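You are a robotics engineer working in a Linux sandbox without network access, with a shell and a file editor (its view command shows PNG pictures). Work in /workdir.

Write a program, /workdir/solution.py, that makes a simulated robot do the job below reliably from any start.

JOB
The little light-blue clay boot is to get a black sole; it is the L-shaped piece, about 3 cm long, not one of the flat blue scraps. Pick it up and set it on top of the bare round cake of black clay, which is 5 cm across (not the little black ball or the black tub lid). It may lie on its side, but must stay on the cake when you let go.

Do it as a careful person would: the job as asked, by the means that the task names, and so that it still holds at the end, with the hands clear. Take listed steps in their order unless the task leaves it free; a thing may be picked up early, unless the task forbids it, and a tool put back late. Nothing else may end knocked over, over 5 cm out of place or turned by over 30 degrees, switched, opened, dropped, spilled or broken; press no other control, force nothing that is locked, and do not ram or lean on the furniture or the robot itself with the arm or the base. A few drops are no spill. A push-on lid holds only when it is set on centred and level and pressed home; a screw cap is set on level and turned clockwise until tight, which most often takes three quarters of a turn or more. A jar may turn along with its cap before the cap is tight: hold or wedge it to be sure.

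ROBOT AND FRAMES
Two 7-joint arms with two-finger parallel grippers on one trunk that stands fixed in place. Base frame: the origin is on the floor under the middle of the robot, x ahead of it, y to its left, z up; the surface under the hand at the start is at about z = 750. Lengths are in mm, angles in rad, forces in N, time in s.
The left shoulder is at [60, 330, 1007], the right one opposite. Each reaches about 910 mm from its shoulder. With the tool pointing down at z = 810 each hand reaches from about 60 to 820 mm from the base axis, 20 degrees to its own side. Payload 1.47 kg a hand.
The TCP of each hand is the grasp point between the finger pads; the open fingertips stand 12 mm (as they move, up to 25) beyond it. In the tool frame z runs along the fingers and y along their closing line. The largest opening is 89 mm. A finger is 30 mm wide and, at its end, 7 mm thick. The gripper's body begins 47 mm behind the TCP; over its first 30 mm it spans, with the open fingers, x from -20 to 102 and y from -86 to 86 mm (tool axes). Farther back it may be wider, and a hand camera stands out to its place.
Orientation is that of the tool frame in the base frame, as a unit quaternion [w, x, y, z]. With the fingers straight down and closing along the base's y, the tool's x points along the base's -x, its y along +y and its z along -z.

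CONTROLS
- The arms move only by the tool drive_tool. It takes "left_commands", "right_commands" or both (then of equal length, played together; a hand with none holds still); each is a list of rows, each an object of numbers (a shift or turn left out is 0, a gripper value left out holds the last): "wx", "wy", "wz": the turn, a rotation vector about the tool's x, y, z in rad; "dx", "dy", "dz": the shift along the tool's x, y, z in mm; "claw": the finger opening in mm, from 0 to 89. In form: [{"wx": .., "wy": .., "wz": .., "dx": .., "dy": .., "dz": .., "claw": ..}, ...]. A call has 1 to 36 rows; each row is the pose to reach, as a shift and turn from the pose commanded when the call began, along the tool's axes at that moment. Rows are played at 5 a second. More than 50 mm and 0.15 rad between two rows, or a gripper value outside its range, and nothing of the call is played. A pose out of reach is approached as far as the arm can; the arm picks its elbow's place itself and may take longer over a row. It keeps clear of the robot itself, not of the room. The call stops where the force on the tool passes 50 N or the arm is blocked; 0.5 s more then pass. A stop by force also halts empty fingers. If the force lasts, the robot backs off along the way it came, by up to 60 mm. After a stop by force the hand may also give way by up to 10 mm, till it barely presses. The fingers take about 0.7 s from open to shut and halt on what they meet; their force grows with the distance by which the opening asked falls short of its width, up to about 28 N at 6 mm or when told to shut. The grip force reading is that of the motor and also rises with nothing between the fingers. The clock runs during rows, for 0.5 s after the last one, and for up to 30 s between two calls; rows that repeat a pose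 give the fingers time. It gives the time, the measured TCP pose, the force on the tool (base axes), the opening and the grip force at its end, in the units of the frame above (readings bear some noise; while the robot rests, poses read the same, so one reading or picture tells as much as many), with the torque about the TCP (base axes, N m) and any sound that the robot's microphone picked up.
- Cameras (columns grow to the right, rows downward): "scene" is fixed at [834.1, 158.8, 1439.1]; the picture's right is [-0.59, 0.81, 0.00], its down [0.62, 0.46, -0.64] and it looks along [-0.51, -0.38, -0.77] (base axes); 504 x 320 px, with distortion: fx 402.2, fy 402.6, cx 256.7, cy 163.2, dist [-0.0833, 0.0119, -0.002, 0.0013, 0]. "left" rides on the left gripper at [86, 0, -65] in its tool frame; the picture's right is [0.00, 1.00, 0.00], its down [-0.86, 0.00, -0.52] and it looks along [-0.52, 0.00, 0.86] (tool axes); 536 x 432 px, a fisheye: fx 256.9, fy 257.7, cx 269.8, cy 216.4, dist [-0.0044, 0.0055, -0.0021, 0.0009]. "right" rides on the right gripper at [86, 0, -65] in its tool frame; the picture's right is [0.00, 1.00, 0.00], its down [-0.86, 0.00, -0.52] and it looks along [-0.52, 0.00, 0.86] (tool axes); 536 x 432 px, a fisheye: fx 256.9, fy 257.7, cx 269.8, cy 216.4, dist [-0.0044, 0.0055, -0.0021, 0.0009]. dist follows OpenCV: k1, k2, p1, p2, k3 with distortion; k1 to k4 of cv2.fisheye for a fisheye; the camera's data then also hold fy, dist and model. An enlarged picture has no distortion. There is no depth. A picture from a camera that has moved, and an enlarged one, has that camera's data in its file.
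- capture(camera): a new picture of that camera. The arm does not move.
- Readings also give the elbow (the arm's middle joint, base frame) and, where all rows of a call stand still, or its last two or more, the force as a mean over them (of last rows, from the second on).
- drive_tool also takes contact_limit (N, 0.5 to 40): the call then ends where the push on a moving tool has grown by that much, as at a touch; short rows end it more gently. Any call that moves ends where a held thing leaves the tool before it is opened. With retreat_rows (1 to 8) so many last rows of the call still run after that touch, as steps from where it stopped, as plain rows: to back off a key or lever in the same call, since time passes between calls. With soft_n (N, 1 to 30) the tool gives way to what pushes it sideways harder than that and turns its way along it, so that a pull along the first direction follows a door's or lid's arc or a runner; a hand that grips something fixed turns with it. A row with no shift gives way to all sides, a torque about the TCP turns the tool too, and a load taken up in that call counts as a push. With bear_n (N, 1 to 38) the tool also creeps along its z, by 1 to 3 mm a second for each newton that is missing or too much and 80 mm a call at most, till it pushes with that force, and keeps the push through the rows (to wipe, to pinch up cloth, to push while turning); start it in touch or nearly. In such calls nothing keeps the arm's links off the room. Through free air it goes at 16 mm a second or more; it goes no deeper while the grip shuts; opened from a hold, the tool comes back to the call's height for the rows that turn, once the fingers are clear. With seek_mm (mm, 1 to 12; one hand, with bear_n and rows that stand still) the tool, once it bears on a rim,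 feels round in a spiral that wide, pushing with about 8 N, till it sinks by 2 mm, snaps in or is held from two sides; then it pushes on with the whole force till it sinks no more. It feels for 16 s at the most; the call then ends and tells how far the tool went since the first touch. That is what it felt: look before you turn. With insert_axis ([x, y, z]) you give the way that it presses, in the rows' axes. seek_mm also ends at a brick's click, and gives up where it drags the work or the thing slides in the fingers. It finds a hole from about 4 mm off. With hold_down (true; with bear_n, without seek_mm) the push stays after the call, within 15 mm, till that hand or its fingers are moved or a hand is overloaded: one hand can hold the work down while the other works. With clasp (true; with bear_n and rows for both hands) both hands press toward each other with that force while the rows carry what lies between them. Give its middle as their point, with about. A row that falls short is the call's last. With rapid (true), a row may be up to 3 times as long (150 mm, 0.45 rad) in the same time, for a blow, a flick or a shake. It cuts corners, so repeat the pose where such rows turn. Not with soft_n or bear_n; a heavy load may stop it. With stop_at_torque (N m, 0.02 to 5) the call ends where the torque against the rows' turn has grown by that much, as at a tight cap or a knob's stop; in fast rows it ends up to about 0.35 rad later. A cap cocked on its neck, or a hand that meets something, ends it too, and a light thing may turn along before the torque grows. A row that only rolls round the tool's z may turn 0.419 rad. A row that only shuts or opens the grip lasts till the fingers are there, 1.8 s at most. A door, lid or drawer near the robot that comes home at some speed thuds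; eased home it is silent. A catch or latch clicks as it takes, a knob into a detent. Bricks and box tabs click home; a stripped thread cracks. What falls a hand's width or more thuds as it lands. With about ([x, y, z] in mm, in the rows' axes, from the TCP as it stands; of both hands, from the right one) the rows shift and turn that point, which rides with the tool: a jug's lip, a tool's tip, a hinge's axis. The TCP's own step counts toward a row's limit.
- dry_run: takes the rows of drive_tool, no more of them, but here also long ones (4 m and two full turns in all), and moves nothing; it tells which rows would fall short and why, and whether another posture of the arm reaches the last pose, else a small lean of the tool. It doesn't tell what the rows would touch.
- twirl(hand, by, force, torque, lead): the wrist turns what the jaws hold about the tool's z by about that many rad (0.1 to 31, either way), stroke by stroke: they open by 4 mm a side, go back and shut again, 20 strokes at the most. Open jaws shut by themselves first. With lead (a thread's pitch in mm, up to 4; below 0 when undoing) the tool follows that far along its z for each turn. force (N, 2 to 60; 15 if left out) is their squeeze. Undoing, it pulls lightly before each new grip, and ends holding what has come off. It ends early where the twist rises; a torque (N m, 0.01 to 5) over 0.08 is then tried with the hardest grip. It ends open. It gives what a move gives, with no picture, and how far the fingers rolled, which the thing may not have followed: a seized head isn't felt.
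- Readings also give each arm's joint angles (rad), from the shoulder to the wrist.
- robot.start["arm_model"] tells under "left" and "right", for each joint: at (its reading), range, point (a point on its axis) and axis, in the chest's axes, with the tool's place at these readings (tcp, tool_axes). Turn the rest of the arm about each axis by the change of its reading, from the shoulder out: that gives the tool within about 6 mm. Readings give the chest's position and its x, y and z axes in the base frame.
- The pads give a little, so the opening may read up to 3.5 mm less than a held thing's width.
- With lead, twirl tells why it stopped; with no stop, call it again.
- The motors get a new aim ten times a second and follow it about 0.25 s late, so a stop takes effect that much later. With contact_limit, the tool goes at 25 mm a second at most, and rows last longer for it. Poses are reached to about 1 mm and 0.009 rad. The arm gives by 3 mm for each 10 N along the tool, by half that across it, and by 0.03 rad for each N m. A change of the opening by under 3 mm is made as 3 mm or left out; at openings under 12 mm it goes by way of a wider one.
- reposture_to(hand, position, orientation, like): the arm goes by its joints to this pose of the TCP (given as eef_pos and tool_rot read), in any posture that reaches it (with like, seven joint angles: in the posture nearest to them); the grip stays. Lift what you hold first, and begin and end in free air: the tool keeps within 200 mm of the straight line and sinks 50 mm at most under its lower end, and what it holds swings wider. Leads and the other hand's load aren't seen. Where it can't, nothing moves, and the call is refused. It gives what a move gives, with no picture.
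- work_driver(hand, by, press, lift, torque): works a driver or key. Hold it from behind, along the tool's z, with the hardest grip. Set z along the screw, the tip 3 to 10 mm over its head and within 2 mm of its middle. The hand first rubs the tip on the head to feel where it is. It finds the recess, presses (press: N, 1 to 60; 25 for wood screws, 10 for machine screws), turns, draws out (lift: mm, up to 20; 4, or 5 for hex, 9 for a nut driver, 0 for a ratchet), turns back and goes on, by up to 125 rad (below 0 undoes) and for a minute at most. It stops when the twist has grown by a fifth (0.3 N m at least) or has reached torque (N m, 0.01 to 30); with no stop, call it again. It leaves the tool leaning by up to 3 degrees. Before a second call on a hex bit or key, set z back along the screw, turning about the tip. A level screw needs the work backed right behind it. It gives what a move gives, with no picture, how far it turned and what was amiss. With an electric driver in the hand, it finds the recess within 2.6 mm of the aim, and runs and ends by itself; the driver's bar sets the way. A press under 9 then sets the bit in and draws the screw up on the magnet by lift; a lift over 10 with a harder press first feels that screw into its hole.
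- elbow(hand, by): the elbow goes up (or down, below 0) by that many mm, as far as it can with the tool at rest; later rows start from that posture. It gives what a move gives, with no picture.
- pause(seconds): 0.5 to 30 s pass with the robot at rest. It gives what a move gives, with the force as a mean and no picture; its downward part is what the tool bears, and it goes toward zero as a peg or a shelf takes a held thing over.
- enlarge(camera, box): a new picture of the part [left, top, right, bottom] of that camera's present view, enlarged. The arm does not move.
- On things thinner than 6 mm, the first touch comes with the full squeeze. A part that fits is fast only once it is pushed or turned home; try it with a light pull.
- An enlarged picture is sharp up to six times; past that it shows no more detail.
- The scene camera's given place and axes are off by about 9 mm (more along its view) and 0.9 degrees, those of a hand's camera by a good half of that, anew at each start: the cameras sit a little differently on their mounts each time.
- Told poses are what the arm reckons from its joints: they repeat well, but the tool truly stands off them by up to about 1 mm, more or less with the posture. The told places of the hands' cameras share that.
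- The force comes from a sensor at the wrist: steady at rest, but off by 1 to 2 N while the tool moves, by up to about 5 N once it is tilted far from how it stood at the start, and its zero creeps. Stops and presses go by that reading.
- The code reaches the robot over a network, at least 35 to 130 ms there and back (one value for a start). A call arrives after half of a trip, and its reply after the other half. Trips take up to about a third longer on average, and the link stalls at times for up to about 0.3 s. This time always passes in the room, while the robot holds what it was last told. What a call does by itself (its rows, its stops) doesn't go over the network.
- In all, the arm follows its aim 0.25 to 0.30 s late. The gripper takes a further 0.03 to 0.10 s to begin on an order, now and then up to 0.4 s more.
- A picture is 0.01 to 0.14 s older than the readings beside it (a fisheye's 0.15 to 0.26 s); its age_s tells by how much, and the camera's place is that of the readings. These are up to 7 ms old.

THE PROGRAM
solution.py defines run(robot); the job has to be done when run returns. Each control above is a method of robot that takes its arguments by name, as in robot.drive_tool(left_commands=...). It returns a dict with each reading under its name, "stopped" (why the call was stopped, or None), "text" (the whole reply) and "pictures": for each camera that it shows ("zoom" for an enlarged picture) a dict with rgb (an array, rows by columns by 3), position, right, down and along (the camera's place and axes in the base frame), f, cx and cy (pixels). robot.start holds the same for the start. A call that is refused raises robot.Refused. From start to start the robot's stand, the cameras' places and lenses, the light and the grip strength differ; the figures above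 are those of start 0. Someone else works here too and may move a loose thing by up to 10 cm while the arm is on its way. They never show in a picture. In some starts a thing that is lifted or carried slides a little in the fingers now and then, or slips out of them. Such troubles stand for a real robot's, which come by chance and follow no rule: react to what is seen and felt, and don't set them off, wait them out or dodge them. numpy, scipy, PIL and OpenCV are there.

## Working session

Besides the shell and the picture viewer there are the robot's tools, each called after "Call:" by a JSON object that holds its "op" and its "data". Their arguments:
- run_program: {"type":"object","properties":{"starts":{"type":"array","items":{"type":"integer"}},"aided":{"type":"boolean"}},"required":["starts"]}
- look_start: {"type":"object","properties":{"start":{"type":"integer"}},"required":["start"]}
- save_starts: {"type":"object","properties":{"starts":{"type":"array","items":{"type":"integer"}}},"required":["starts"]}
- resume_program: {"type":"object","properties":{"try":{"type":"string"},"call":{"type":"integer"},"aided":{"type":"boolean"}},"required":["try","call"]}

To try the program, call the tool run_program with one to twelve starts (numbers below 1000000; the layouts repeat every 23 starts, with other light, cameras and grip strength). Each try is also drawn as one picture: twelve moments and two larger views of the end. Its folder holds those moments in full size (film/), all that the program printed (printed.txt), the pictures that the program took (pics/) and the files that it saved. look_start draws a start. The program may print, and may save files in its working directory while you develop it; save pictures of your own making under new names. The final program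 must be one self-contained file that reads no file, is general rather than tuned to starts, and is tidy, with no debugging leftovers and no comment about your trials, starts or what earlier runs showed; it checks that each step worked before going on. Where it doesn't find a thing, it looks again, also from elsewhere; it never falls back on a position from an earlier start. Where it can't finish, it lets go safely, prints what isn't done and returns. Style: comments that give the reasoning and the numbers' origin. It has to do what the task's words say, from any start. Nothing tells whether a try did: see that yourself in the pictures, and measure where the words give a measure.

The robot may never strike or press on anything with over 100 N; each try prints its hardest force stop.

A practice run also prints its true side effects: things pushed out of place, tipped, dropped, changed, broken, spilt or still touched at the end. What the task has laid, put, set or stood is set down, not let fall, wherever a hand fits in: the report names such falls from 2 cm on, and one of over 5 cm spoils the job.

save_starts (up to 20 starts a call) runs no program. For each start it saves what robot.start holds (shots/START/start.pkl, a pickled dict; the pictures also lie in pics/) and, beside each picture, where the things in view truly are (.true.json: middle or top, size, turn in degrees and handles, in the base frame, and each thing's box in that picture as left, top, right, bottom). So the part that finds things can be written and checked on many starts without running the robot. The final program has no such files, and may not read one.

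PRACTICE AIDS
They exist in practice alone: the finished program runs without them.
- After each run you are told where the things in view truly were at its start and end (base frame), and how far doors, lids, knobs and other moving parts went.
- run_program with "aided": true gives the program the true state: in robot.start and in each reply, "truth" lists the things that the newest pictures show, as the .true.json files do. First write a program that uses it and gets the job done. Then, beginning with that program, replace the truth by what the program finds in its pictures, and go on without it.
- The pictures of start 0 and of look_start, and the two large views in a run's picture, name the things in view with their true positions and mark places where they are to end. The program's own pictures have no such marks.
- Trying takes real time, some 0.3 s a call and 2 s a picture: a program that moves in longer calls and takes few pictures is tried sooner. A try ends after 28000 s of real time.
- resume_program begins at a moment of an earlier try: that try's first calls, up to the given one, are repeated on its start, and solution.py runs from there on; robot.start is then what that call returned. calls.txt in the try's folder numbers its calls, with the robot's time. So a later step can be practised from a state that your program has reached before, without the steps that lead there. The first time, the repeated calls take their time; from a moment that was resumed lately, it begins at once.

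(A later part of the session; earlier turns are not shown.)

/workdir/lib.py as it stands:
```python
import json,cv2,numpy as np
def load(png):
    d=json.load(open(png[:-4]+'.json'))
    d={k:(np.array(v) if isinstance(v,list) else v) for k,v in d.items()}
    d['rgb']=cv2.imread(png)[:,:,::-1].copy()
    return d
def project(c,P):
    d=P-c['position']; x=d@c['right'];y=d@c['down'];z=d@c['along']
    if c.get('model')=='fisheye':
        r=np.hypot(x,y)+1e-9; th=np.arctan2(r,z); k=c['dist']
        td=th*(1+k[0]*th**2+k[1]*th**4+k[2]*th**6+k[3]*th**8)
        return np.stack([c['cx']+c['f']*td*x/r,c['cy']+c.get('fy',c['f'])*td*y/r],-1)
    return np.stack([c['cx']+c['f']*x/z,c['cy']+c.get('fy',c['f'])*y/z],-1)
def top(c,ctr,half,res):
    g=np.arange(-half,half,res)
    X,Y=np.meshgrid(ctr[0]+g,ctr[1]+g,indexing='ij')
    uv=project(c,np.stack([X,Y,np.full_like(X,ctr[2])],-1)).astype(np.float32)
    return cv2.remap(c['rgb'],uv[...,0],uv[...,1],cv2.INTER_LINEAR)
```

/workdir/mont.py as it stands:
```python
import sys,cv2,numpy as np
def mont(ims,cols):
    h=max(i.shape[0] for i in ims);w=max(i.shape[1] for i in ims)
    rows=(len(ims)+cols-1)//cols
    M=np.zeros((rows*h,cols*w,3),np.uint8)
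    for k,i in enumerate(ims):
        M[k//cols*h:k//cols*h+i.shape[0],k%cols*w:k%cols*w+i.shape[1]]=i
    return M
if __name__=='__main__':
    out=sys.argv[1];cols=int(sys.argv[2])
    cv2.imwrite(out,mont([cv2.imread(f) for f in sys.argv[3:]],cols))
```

View /workdir/v/a.png

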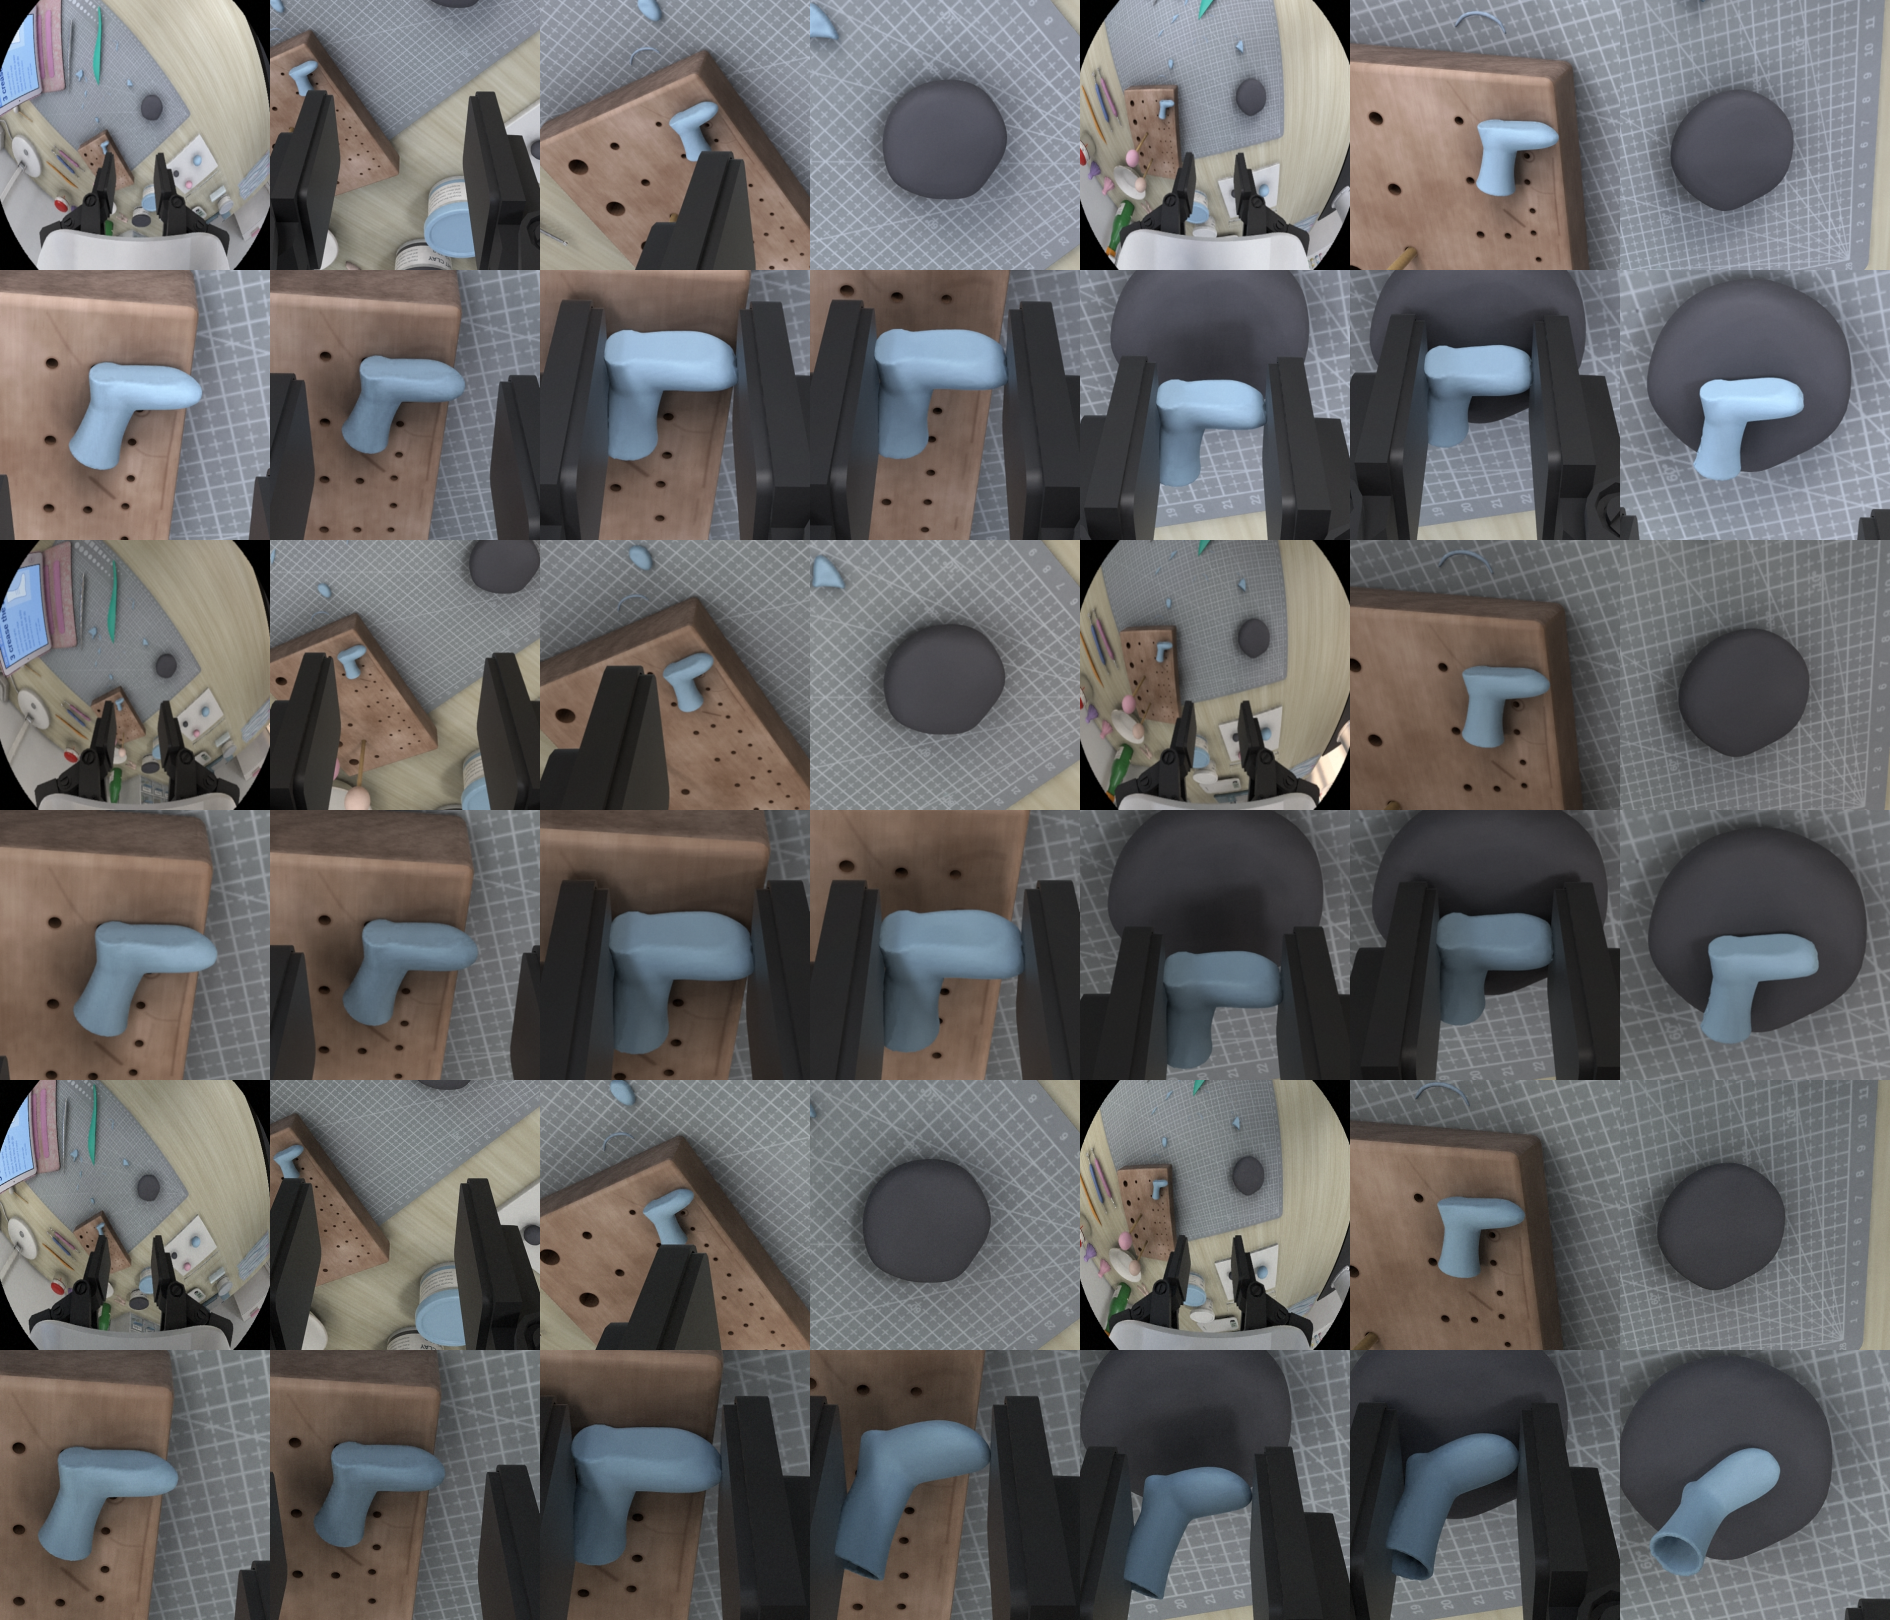

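```bash
cd /workdir; cat > cal.py <<'E'
from lib import *
from mont import mont
from scipy.optimize import minimize
from scipy.ndimage import map_coordinates
import glob
CAM=np.array([86,0,-65.]); AX=np.array([[0,1,0],[-.856,0,-.517],[-.517,0,.856]])
def calib(pic,o,reach=24.1):
    g=np.log(cv2.GaussianBlur(pic['rgb'].astype(np.float32).mean(2),(0,0),1.0)+8)
    pts=[];nrm=[]
    for s in(-1,1):
        for t in np.linspace(2.5,6.3,8): pts.append([15,s*(o/2+t),reach]); nrm.append([0,0,1.6])
        for t in np.linspace(1,9,5): pts.append([15,s*(o/2+7),reach-t]); nrm.append([0,s,0])
        for t in np.linspace(-8,12,5): pts.append([t,s*o/2,reach-1]); nrm.append([0,-s,0])
    pts=np.array(pts);nrm=np.array(nrm)
    def uv(P,d):
        q=(P[None]-CAM-d[:,None])@AX.T
        return pic['cx']+pic['f']*q[...,0]/q[...,2],pic['cy']+pic['f']*q[...,1]/q[...,2]
    def score(d,w):
        a=[map_coordinates(g,uv(pts+k*w*nrm,d)[::-1],order=1,mode='nearest') for k in(1,-1)]
        return np.tanh((a[0]-a[1])/0.5).mean(1)
    best=np.zeros(3)
    for step,n,w in((1,10,.8),(.3,5,.3),(.1,5,.2)):
        r=np.arange(-n,n+1)*step
        D=best+np.stack(np.meshgrid(r,r,r),-1).reshape(-1,3)
        sc=score(D,w); best=D[sc.argmax()]
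    im=pic['rgb'][:,:,::-1].copy(); im=(255*(im/255.)**.6).astype(np.uint8)
    for u,v in zip(*[x[0] for x in uv(pts,best[None])]): cv2.circle(im,(int(round(u)),int(round(v))),1,(0,0,255),-1)
    return best,sc.max(),im
if __name__=='__main__':
    ims=[]
    for s in [2,3,6,8,9,11,14,15]:
        fs=sorted(glob.glob(f'runs/008_start{s}/pics/*_zoom.png'))
        pic=load(fs[0]); d,sc,im=calib(pic,40); ims.append(im[120:400])
        pic=load(fs[6]); d2,sc2,im2=calib(pic,40)
        print(s,d.round(1),round(sc,2),d2.round(1),round(sc2,2),pic['f'])
    cv2.imwrite('v/a.png',mont(ims[:6],3))
    ims=[]
    for s in [2,3,6,8,9,11,14,15]:
        fs=sorted(glob.glob(f'runs/008_start{s}/pics/*_zoom.png'))
        for k in (1,3,6,9,11):
            I=cv2.GaussianBlur(load(fs[k])['rgb'].astype(np.float32),(0,0),1.5)+8
            b=np.log(I[...,2]/I[...,0])
            ims.append(cv2.resize(cv2.applyColorMap(np.clip((b+.1)/.6*255,0,255).astype(np.uint8),cv2.COLORMAP_TURBO),(190,190)))
    cv2.imwrite('v/b.png',mont(ims,10))
E
python3 cal.py
```

```text
2 [ 2.   1.2 -6.4] 0.65 [ 3.3  1.  -8.2] 0.52 1176.2
3 [-1.7  0.9 -6.4] 0.58 [-0.6  0.9 -7.7] 0.55 1176.2
6 [-0.2 -0.2  2.8] 0.69 [ 1.1 -0.3  1.1] 0.62 1176.2
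8 [ 0.3 -5.3 -3.7] 0.74 [ 1.  -5.2 -4.6] 0.43 1176.2
9 [-0.7 -1.2  6.2] 0.79 [ 0.4 -1.2  4.9] 0.62 1176.2
11 [-2.6  5.2  2.7] 0.77 [-1.7  5.   1.4] 0.51 1176.2
14 [ 0.  -5.6 -3.6] 0.52 [ 0.9 -5.6 -4.2] 0.45 1176.2
15 [ 7.6  1.9 -8.5] 0.75 [ 6.3  2.3 -7. ] 0.62 1176.2
```

View /workdir/v/a.png

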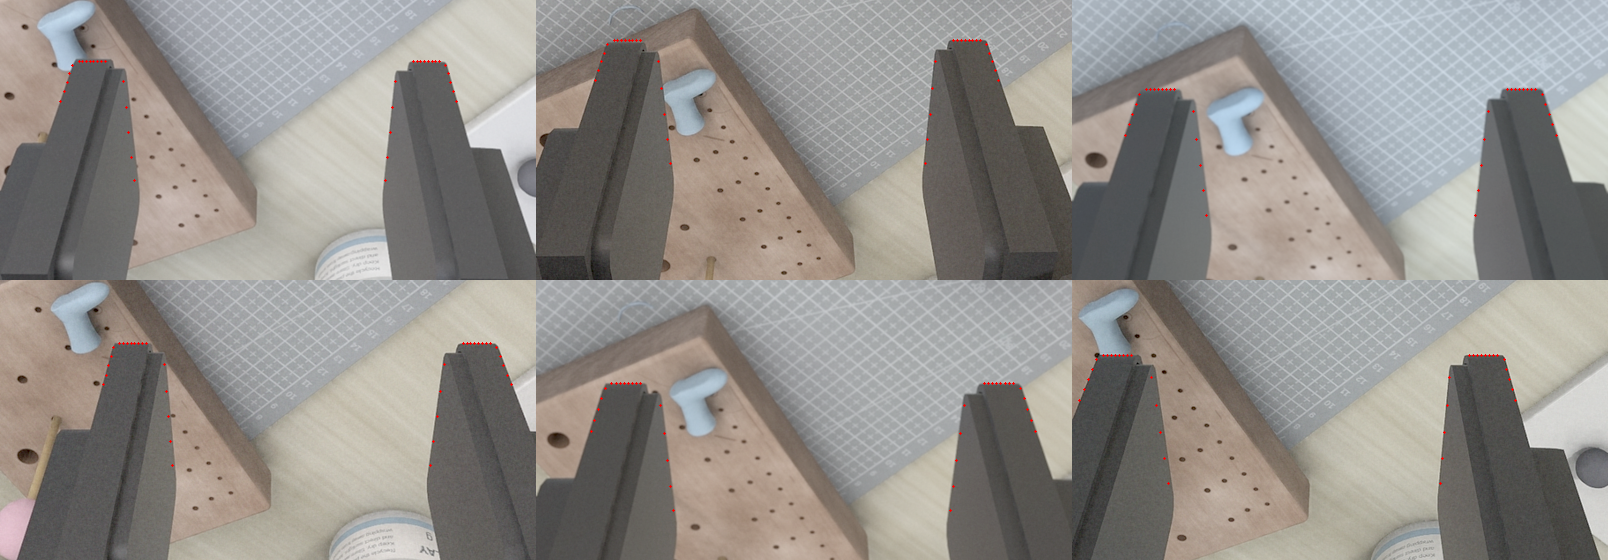

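View /workdir/v/b.png

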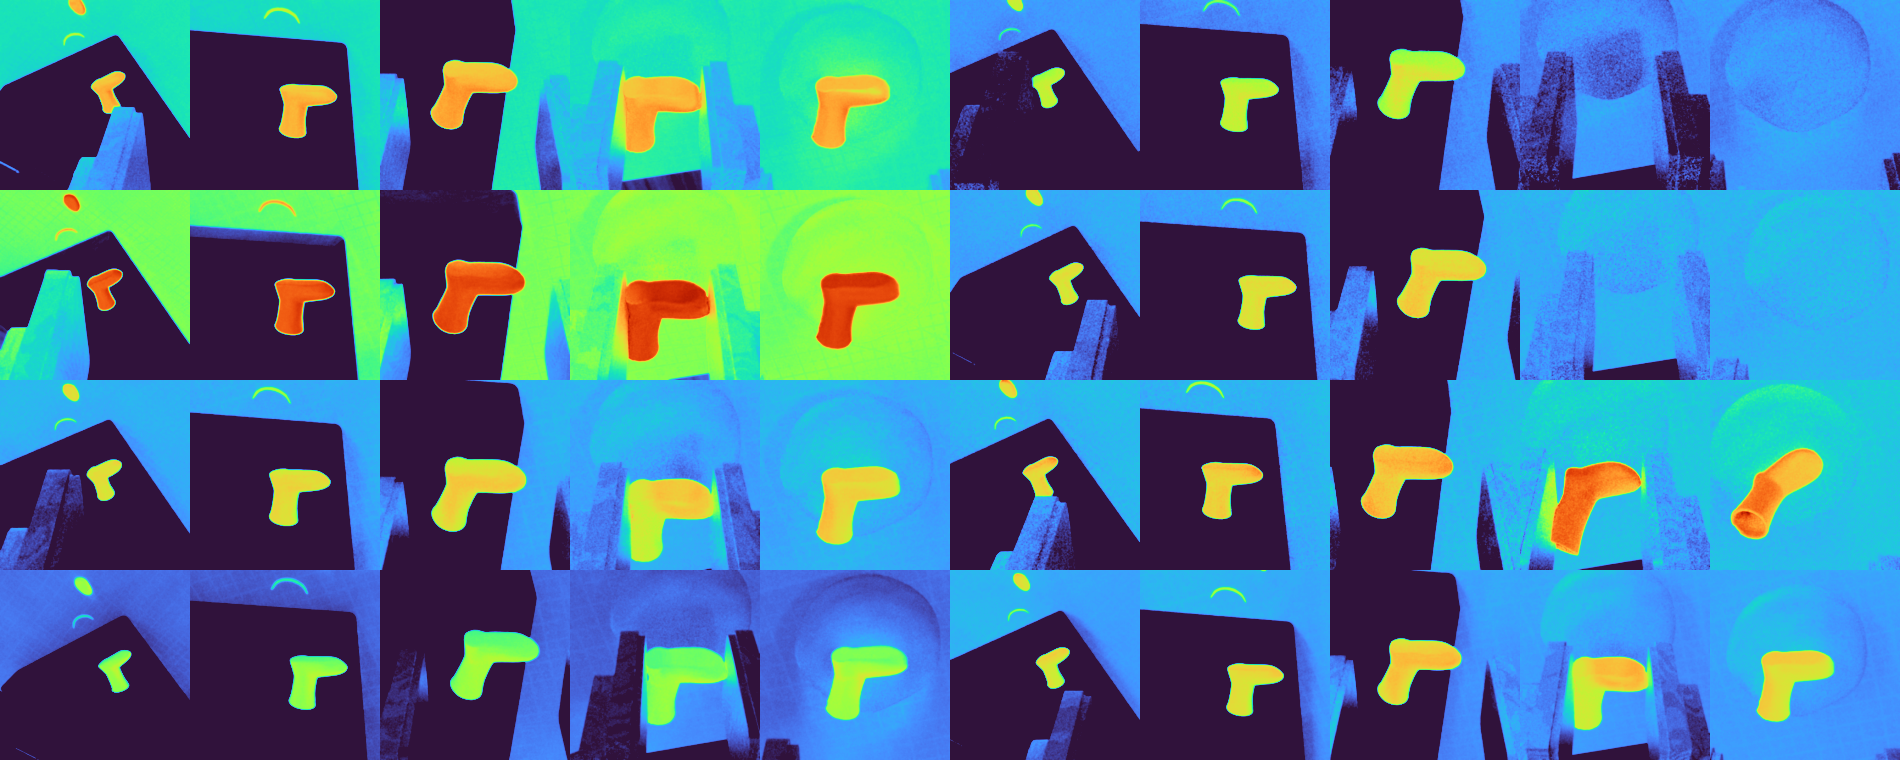

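```bash
cd /workdir && ls && cat lib.py cal.py dev_head.py mont.py && nproc
```

```text
cal.py
dev_head.py
lib.py
mont.py
pics
runs
shots
solution.py
start0
summ.py
v
import json,cv2,numpy as np
def load(png):
    d=json.load(open(png[:-4]+'.json'))
    d={k:(np.array(v) if isinstance(v,list) else v) for k,v in d.items()}
    d['rgb']=cv2.imread(png)[:,:,::-1].copy()
    return d
def project(c,P):
    d=P-c['position']; x=d@c['right'];y=d@c['down'];z=d@c['along']
    if c.get('model')=='fisheye':
        r=np.hypot(x,y)+1e-9; th=np.arctan2(r,z); k=c['dist']
        td=th*(1+k[0]*th**2+k[1]*th**4+k[2]*th**6+k[3]*th**8)
        return np.stack([c['cx']+c['f']*td*x/r,c['cy']+c.get('fy',c['f'])*td*y/r],-1)
    return np.stack([c['cx']+c['f']*x/z,c['cy']+c.get('fy',c['f'])*y/z],-1)
def top(c,ctr,half,res):
    g=np.arange(-half,half,res)
    X,Y=np.meshgrid(ctr[0]+g,ctr[1]+g,indexing='ij')
    uv=project(c,np.stack([X,Y,np.full_like(X,ctr[2])],-1)).astype(np.float32)
    return cv2.remap(c['rgb'],uv[...,0],uv[...,1],cv2.INTER_LINEAR)
from lib import *
from mont import mont
from scipy.optimize import minimize
from scipy.ndimage import map_coordinates
import glob
CAM=np.array([86,0,-65.]); AX=np.array([[0,1,0],[-.856,0,-.517],[-.517,0,.856]])
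def calib(pic,o,reach=24.1):
    g=np.log(cv2.GaussianBlur(pic['rgb'].astype(np.float32).mean(2),(0,0),1.0)+8)
    pts=[];nrm=[]
    for s in(-1,1):
        for t in np.linspace(2.5,6.3,8): pts.append([15,s*(o/2+t),reach]); nrm.append([0,0,1.6])
        for t in np.linspace(1,9,5): pts.append([15,s*(o/2+7),reach-t]); nrm.append([0,s,0])
        for t in np.linspace(-8,12,5): pts.append([t,s*o/2,reach-1]); nrm.append([0,-s,0])
    pts=np.array(pts);nrm=np.array(nrm)
    def uv(P,d):
        q=(P[None]-CAM-d[:,None])@AX.T
        return pic['cx']+pic['f']*q[...,0]/q[...,2],pic['cy']+pic['f']*q[...,1]/q[...,2]
    def score(d,w):
        a=[map_coordinates(g,uv(pts+k*w*nrm,d)[::-1],order=1,mode='nearest') for k in(1,-1)]
        return np.tanh((a[0]-a[1])/0.5).mean(1)
    best=np.zeros(3)
    for step,n,w in((1,10,.8),(.3,5,.3),(.1,5,.2)):
        r=np.arange(-n,n+1)*step
        D=best+np.stack(np.meshgrid(r,r,r),-1).reshape(-1,3)
        sc=score(D,w); best=D[sc.argmax()]
    im=pic['rgb'][:,:,::-1].copy(); im=(255*(im/255.)**.6).astype(np.uint8)
    for u,v in zip(*[x[0] for x in uv(pts,best[None])]): cv2.circle(im,(int(round(u)),int(round(v))),1,(0,0,255),-1)
    return best,sc.max(),im
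if __name__=='__main__':
    ims=[]
    for s in [2,3,6,8,9,11,14,15]:
        fs=sorted(glob.glob(f'runs/008_start{s}/pics/*_zoom.png'))
        pic=load(fs[0]); d,sc,im=calib(pic,40); ims.append(im[120:400])
        pic=load(fs[6]); d2,sc2,im2=calib(pic,40)
        print(s,d.round(1),round(sc,2),d2.round(1),round(sc2,2),pic['f'])
    cv2.imwrite('v/a.png',mont(ims[:6],3))
    ims=[]
    for s in [2,3,6,8,9,11,14,15]:
        fs=sorted(glob.glob(f'runs/008_start{s}/pics/*_zoom.png'))
        for k in (1,3,6,9,11):
            I=cv2.GaussianBlur(load(fs[k])['rgb'].astype(np.float32),(0,0),1.5)+8
            b=np.log(I[...,2]/I[...,0])
            ims.append(cv2.resize(cv2.applyColorMap(np.clip((b+.1)/.6*255,0,255).astype(np.uint8),cv2.COLORMAP_TURBO),(190,190)))
    cv2.imwrite('v/b.png',mont(ims,10))
import numpy as np, pickle, cv2
from scipy.spatial.transform import Rotation as Rot
def R_of(q): return Rot.from_quat([q[1],q[2],q[3],q[0]]).as_matrix()
def down(yaw,tilt=0):
    return Rot.from_euler('z',yaw).as_matrix()@np.diag([-1.,1,-1])@Rot.from_euler('y',tilt).as_matrix()
class A:
    def __init__(s,robot):
        s.r=robot; s.last=robot.start
        s.p=np.array(robot.start['right_eef_pos']); s.R=R_of(robot.start['right_tool_rot'])
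    def go(s,p,R,claw=None,step=40,hold=2,**k):
        d=s.R.T@(np.array(p)-s.p); w=Rot.from_matrix(s.R.T@R).as_rotvec()
        n=max(1,int(np.ceil(max(np.linalg.norm(d)/step,np.linalg.norm(w)/0.13))))
        rows=[]
        for i in list(range(1,n+1))+[n]*hold:
            f=i/n
            row=dict(zip(['dx','dy','dz','wx','wy','wz'],map(float,np.r_[d*f,w*f])))
            if claw is not None: row['claw']=claw
            rows.append(row)
        r=s.last=s.r.drive_tool(right_commands=rows,**k)
        s.p=np.array(p,float); s.R=R
        if r['stopped']: s.p=np.array(r['right_eef_pos'])
        print(r['clock'],np.round(p,1),claw,'->',r['right_eef_pos'],r['right_contact_force'],r.get('right_mean force'),r['right_opening'],r['right_gripper_force'],(r['stopped'] or '')[:70])
        return s.last
def show(r):
    for t in r['truth']:
        if 'boot' in t['name']: print('   ',t['centre'],t['corners'],t['top_z'],t.get('box'))
LEFT={0:454.6,1:459.6,2:505.1,3:452.2,4:461.3,5:458.7,6:457.6,7:538.7,8:462.3,9:457.8,10:459.0,11:453.2}
def which(robot):
    return min(LEFT,key=lambda k:abs(LEFT[k]-robot.start['left_eef_pos'][0]))
def truth(r,n):
    return np.array([t for t in r['truth'] if n in t['name']][0]['centre'])
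import sys,cv2,numpy as np
def mont(ims,cols):
    h=max(i.shape[0] for i in ims);w=max(i.shape[1] for i in ims)
    rows=(len(ims)+cols-1)//cols
    M=np.zeros((rows*h,cols*w,3),np.uint8)
    for k,i in enumerate(ims):
        M[k//cols*h:k//cols*h+i.shape[0],k%cols*w:k%cols*w+i.shape[1]]=i
    return M
if __name__=='__main__':
    out=sys.argv[1];cols=int(sys.argv[2])
    cv2.imwrite(out,mont([cv2.imread(f) for f in sys.argv[3:]],cols))
2
```

```bash
cd /workdir && cat solution.py && ls runs | tail -30 && ls runs/008_start2 runs/008_start2/pics && cat runs/008_start2/pics/003*.json
```

```text
import numpy as np, pickle, cv2
from scipy.spatial.transform import Rotation as Rot
def R_of(q): return Rot.from_quat([q[1],q[2],q[3],q[0]]).as_matrix()
def down(yaw,tilt=0):
    return Rot.from_euler('z',yaw).as_matrix()@np.diag([-1.,1,-1])@Rot.from_euler('y',tilt).as_matrix()
class A:
    def __init__(s,robot):
        s.r=robot; s.last=robot.start
        s.p=np.array(robot.start['right_eef_pos']); s.R=R_of(robot.start['right_tool_rot'])
    def go(s,p,R,claw=None,step=40,hold=2,**k):
        d=s.R.T@(np.array(p)-s.p); w=Rot.from_matrix(s.R.T@R).as_rotvec()
        n=max(1,int(np.ceil(max(np.linalg.norm(d)/step,np.linalg.norm(w)/0.13))))
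        rows=[]
        for i in list(range(1,n+1))+[n]*hold:
            f=i/n
            row=dict(zip(['dx','dy','dz','wx','wy','wz'],map(float,np.r_[d*f,w*f])))
            if claw is not None: row['claw']=claw
            rows.append(row)
        r=s.last=s.r.drive_tool(right_commands=rows,**k)
        s.p=np.array(p,float); s.R=R
        if r['stopped']: s.p=np.array(r['right_eef_pos'])
        print(r['clock'],np.round(p,1),claw,'->',r['right_eef_pos'],r['right_contact_force'],r.get('right_mean force'),r['right_opening'],r['right_gripper_force'],(r['stopped'] or '')[:70])
        return s.last
def show(r):
    for t in r['truth']:
        if 'boot' in t['name']: print('   ',t['centre'],t['corners'],t['top_z'],t.get('box'))
LEFT={0:454.6,1:459.6,2:505.1,3:452.2,4:461.3,5:458.7,6:457.6,7:538.7,8:462.3,9:457.8,10:459.0,11:453.2}
def which(robot):
    return min(LEFT,key=lambda k:abs(LEFT[k]-robot.start['left_eef_pos'][0]))
def truth(r,n):
    return np.array([t for t in r['truth'] if n in t['name']][0]['centre'])
import sys
def quat(R):
    q=Rot.from_matrix(R).as_quat(); return [q[3],q[0],q[1],q[2]]
def proj(c,P):
    d=P-c['position']; x=d@c['right'];y=d@c['down'];z=d@c['along']
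    r=np.hypot(x,y); th=np.arctan2(r,z)
    return np.array([c['cx']+c['f']*th*x/r,c['cy']+c['f']*th*y/r])
def run(robot):
    out=sys.stdout; sys.stdout=open('log.txt','w')
    a=A(robot)
    cl=[24,23.3,22.6][int(robot.start['left_eef_pos'][2]*10)%3]
    hist=[]
    def note(r):
        T={t['name']:t['centre'] for t in r['truth']}
        hist.append((T.get('smooth clay boot'),T.get('black clay lump')))
        print('   TRUTH',[t for t in r['truth'] if 'boot' in t['name'] or 'lump' in t['name']])
        return r
    def zoom(P,h):
        c=dict(cam); c['position']=a.p+a.R@[86,0,-65]
        c['right']=a.R@[0,1,0]; c['down']=a.R@[-.856,0,-.517]; c['along']=a.R@[-.517,0,.856]
        u,v=proj(c,P)
        return note(robot.enlarge(camera='right',box=[int(u-h),int(v-h),int(u+h),int(v+h)]))
    cam=robot.start['pictures']['right']
    p=np.array(robot.start['left_eef_pos']); d=np.array([400,260,1050])-p
    robot.drive_tool(left_commands=[dict(dx=-d[0]*i/8,dy=d[1]*i/8,dz=-d[2]*i/8) for i in range(1,9)])
    R=down(np.radians(45))
    r=robot.reposture_to(hand='right',position=[540,-200,970],orientation=quat(R),like=[0.26,0.1,0,1.9,0,1.1,2.4])
    print(r['clock'],r['right_joint angles'],r['right_eef_pos'],file=out)
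    a.p=np.array([540,-200,970.]); a.R=R
    a.go(a.p,R,claw=40)
    r=note(robot.capture(camera='right'))
    note(robot.enlarge(camera='right',box=[195,190,345,340]))
    b=truth(robot.start,'boot'); c=truth(robot.start,'lump')
    zoom(b,45); zoom(c,45)
    R=down(np.radians(76))
    a.go([b[0]-70,b[1]+40,890],R)
    note(robot.capture(camera='right'))
    r=zoom(b,45); b=truth(r,'boot'); r=zoom(c,60)
    g=b+[0,1,0]
    a.go([g[0],g[1],850],R)
    r=zoom(b,45); b=truth(r,'boot'); g=b+[0,1,0]
    a.go([g[0],g[1],820],R)
    zoom(b,55)
    a.go([g[0],g[1],795],R,step=1.5,contact_limit=2,hold=0)
    zc=a.p[2]
    a.go(a.p+[0,0,2.0],R)
    a.go(a.p,R,claw=cl,hold=4)
    zoom(b,45)
    a.go(a.p+[0,0,12],R,step=3)
    zoom(b+[0,0,12],45)
    a.go([c[0],c[1]+1,a.p[2]],R,step=12)
    r=zoom(c+[0,0,20],55)
    a.go([c[0],c[1]+1,790],R,step=1,contact_limit=1,hold=0)
    zp=a.p[2]
    zoom(c+[0,0,15],55)
    a.go(a.p,R,claw=36)
    a.go(a.p+[0,0,60],R,step=10)
    zoom(c+[0,0,11],45)
    print(cl,zc,zp,a.last['right_joint angles'],file=out)
    for k in (0,1):
        H=[tuple(h[k]) for h in hist if h[k]]
        print([h for i,h in enumerate(H) if i==0 or np.abs(np.subtract(h,H[i-1])).max()>1.5],file=out)
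    sys.stdout.close(); sys.stdout=out
003_start0
004_start0
005_start0
006_start0
006_start1
006_start2
006_start3
006_start4
006_start5
007_start0
007_start1
007_start2
007_start3
007_start4
007_start5
008_start11
008_start14
008_start15
008_start2
008_start3
008_start6
008_start8
008_start9
runs/008_start2:
calls.txt
film
film.png
log.txt
pics
printed.txt
solution.py

runs/008_start2/pics:
000_left.json
000_left.png
000_right.json
000_right.png
000_scene.json
000_scene.png
005_right.json
005_right.png
006_zoom.json
006_zoom.png
007_zoom.json
007_zoom.png
008_zoom.json
008_zoom.png
010_right.json
010_right.png
011_zoom.json
011_zoom.png
012_zoom.json
012_zoom.png
014_zoom.json
014_zoom.png
017_zoom.json
017_zoom.png
022_zoom.json
022_zoom.png
024_zoom.json
024_zoom.png
027_zoom.json
027_zoom.png
029_zoom.json
029_zoom.png
033_zoom.json
033_zoom.pngcat: 'runs/008_start2/pics/003*.json': No such file or directory
```

```bash
cd /workdir && cat runs/008_start2/pics/011_zoom.json; cat runs/008_start2/pics/010_right.json; python3 mont.py v/a.png 4 $(ls runs/008_start2/pics/*_zoom.png) && python3 mont.py v/b.png 2 runs/008_start2/pics/005_right.png runs/008_start2/pics/010_right.png runs/008_start2/pics/000_scene.png runs/008_start2/pics/000_right.png
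```

```text
{"position": [572.1, -232.3, 955.5], "right": [-0.9702, 0.2425, 0.0021], "down": [0.2087, 0.8304, 0.5165], "along": [0.1235, 0.5015, -0.8563], "f": 1177.5, "cx": 810.4, "cy": 514.4, "age_s": 0.215}{"position": [572.1, -232.3, 955.5], "right": [-0.9702, 0.2424, 0.0021], "down": [0.2086, 0.8305, 0.5165], "along": [0.1234, 0.5015, -0.8563], "f": 256.9, "cx": 269.8, "cy": 216.4, "fy": 257.7, "dist": [-0.0044, 0.0055, -0.0021, 0.0009], "model": "fisheye", "age_s": 0.215}
```

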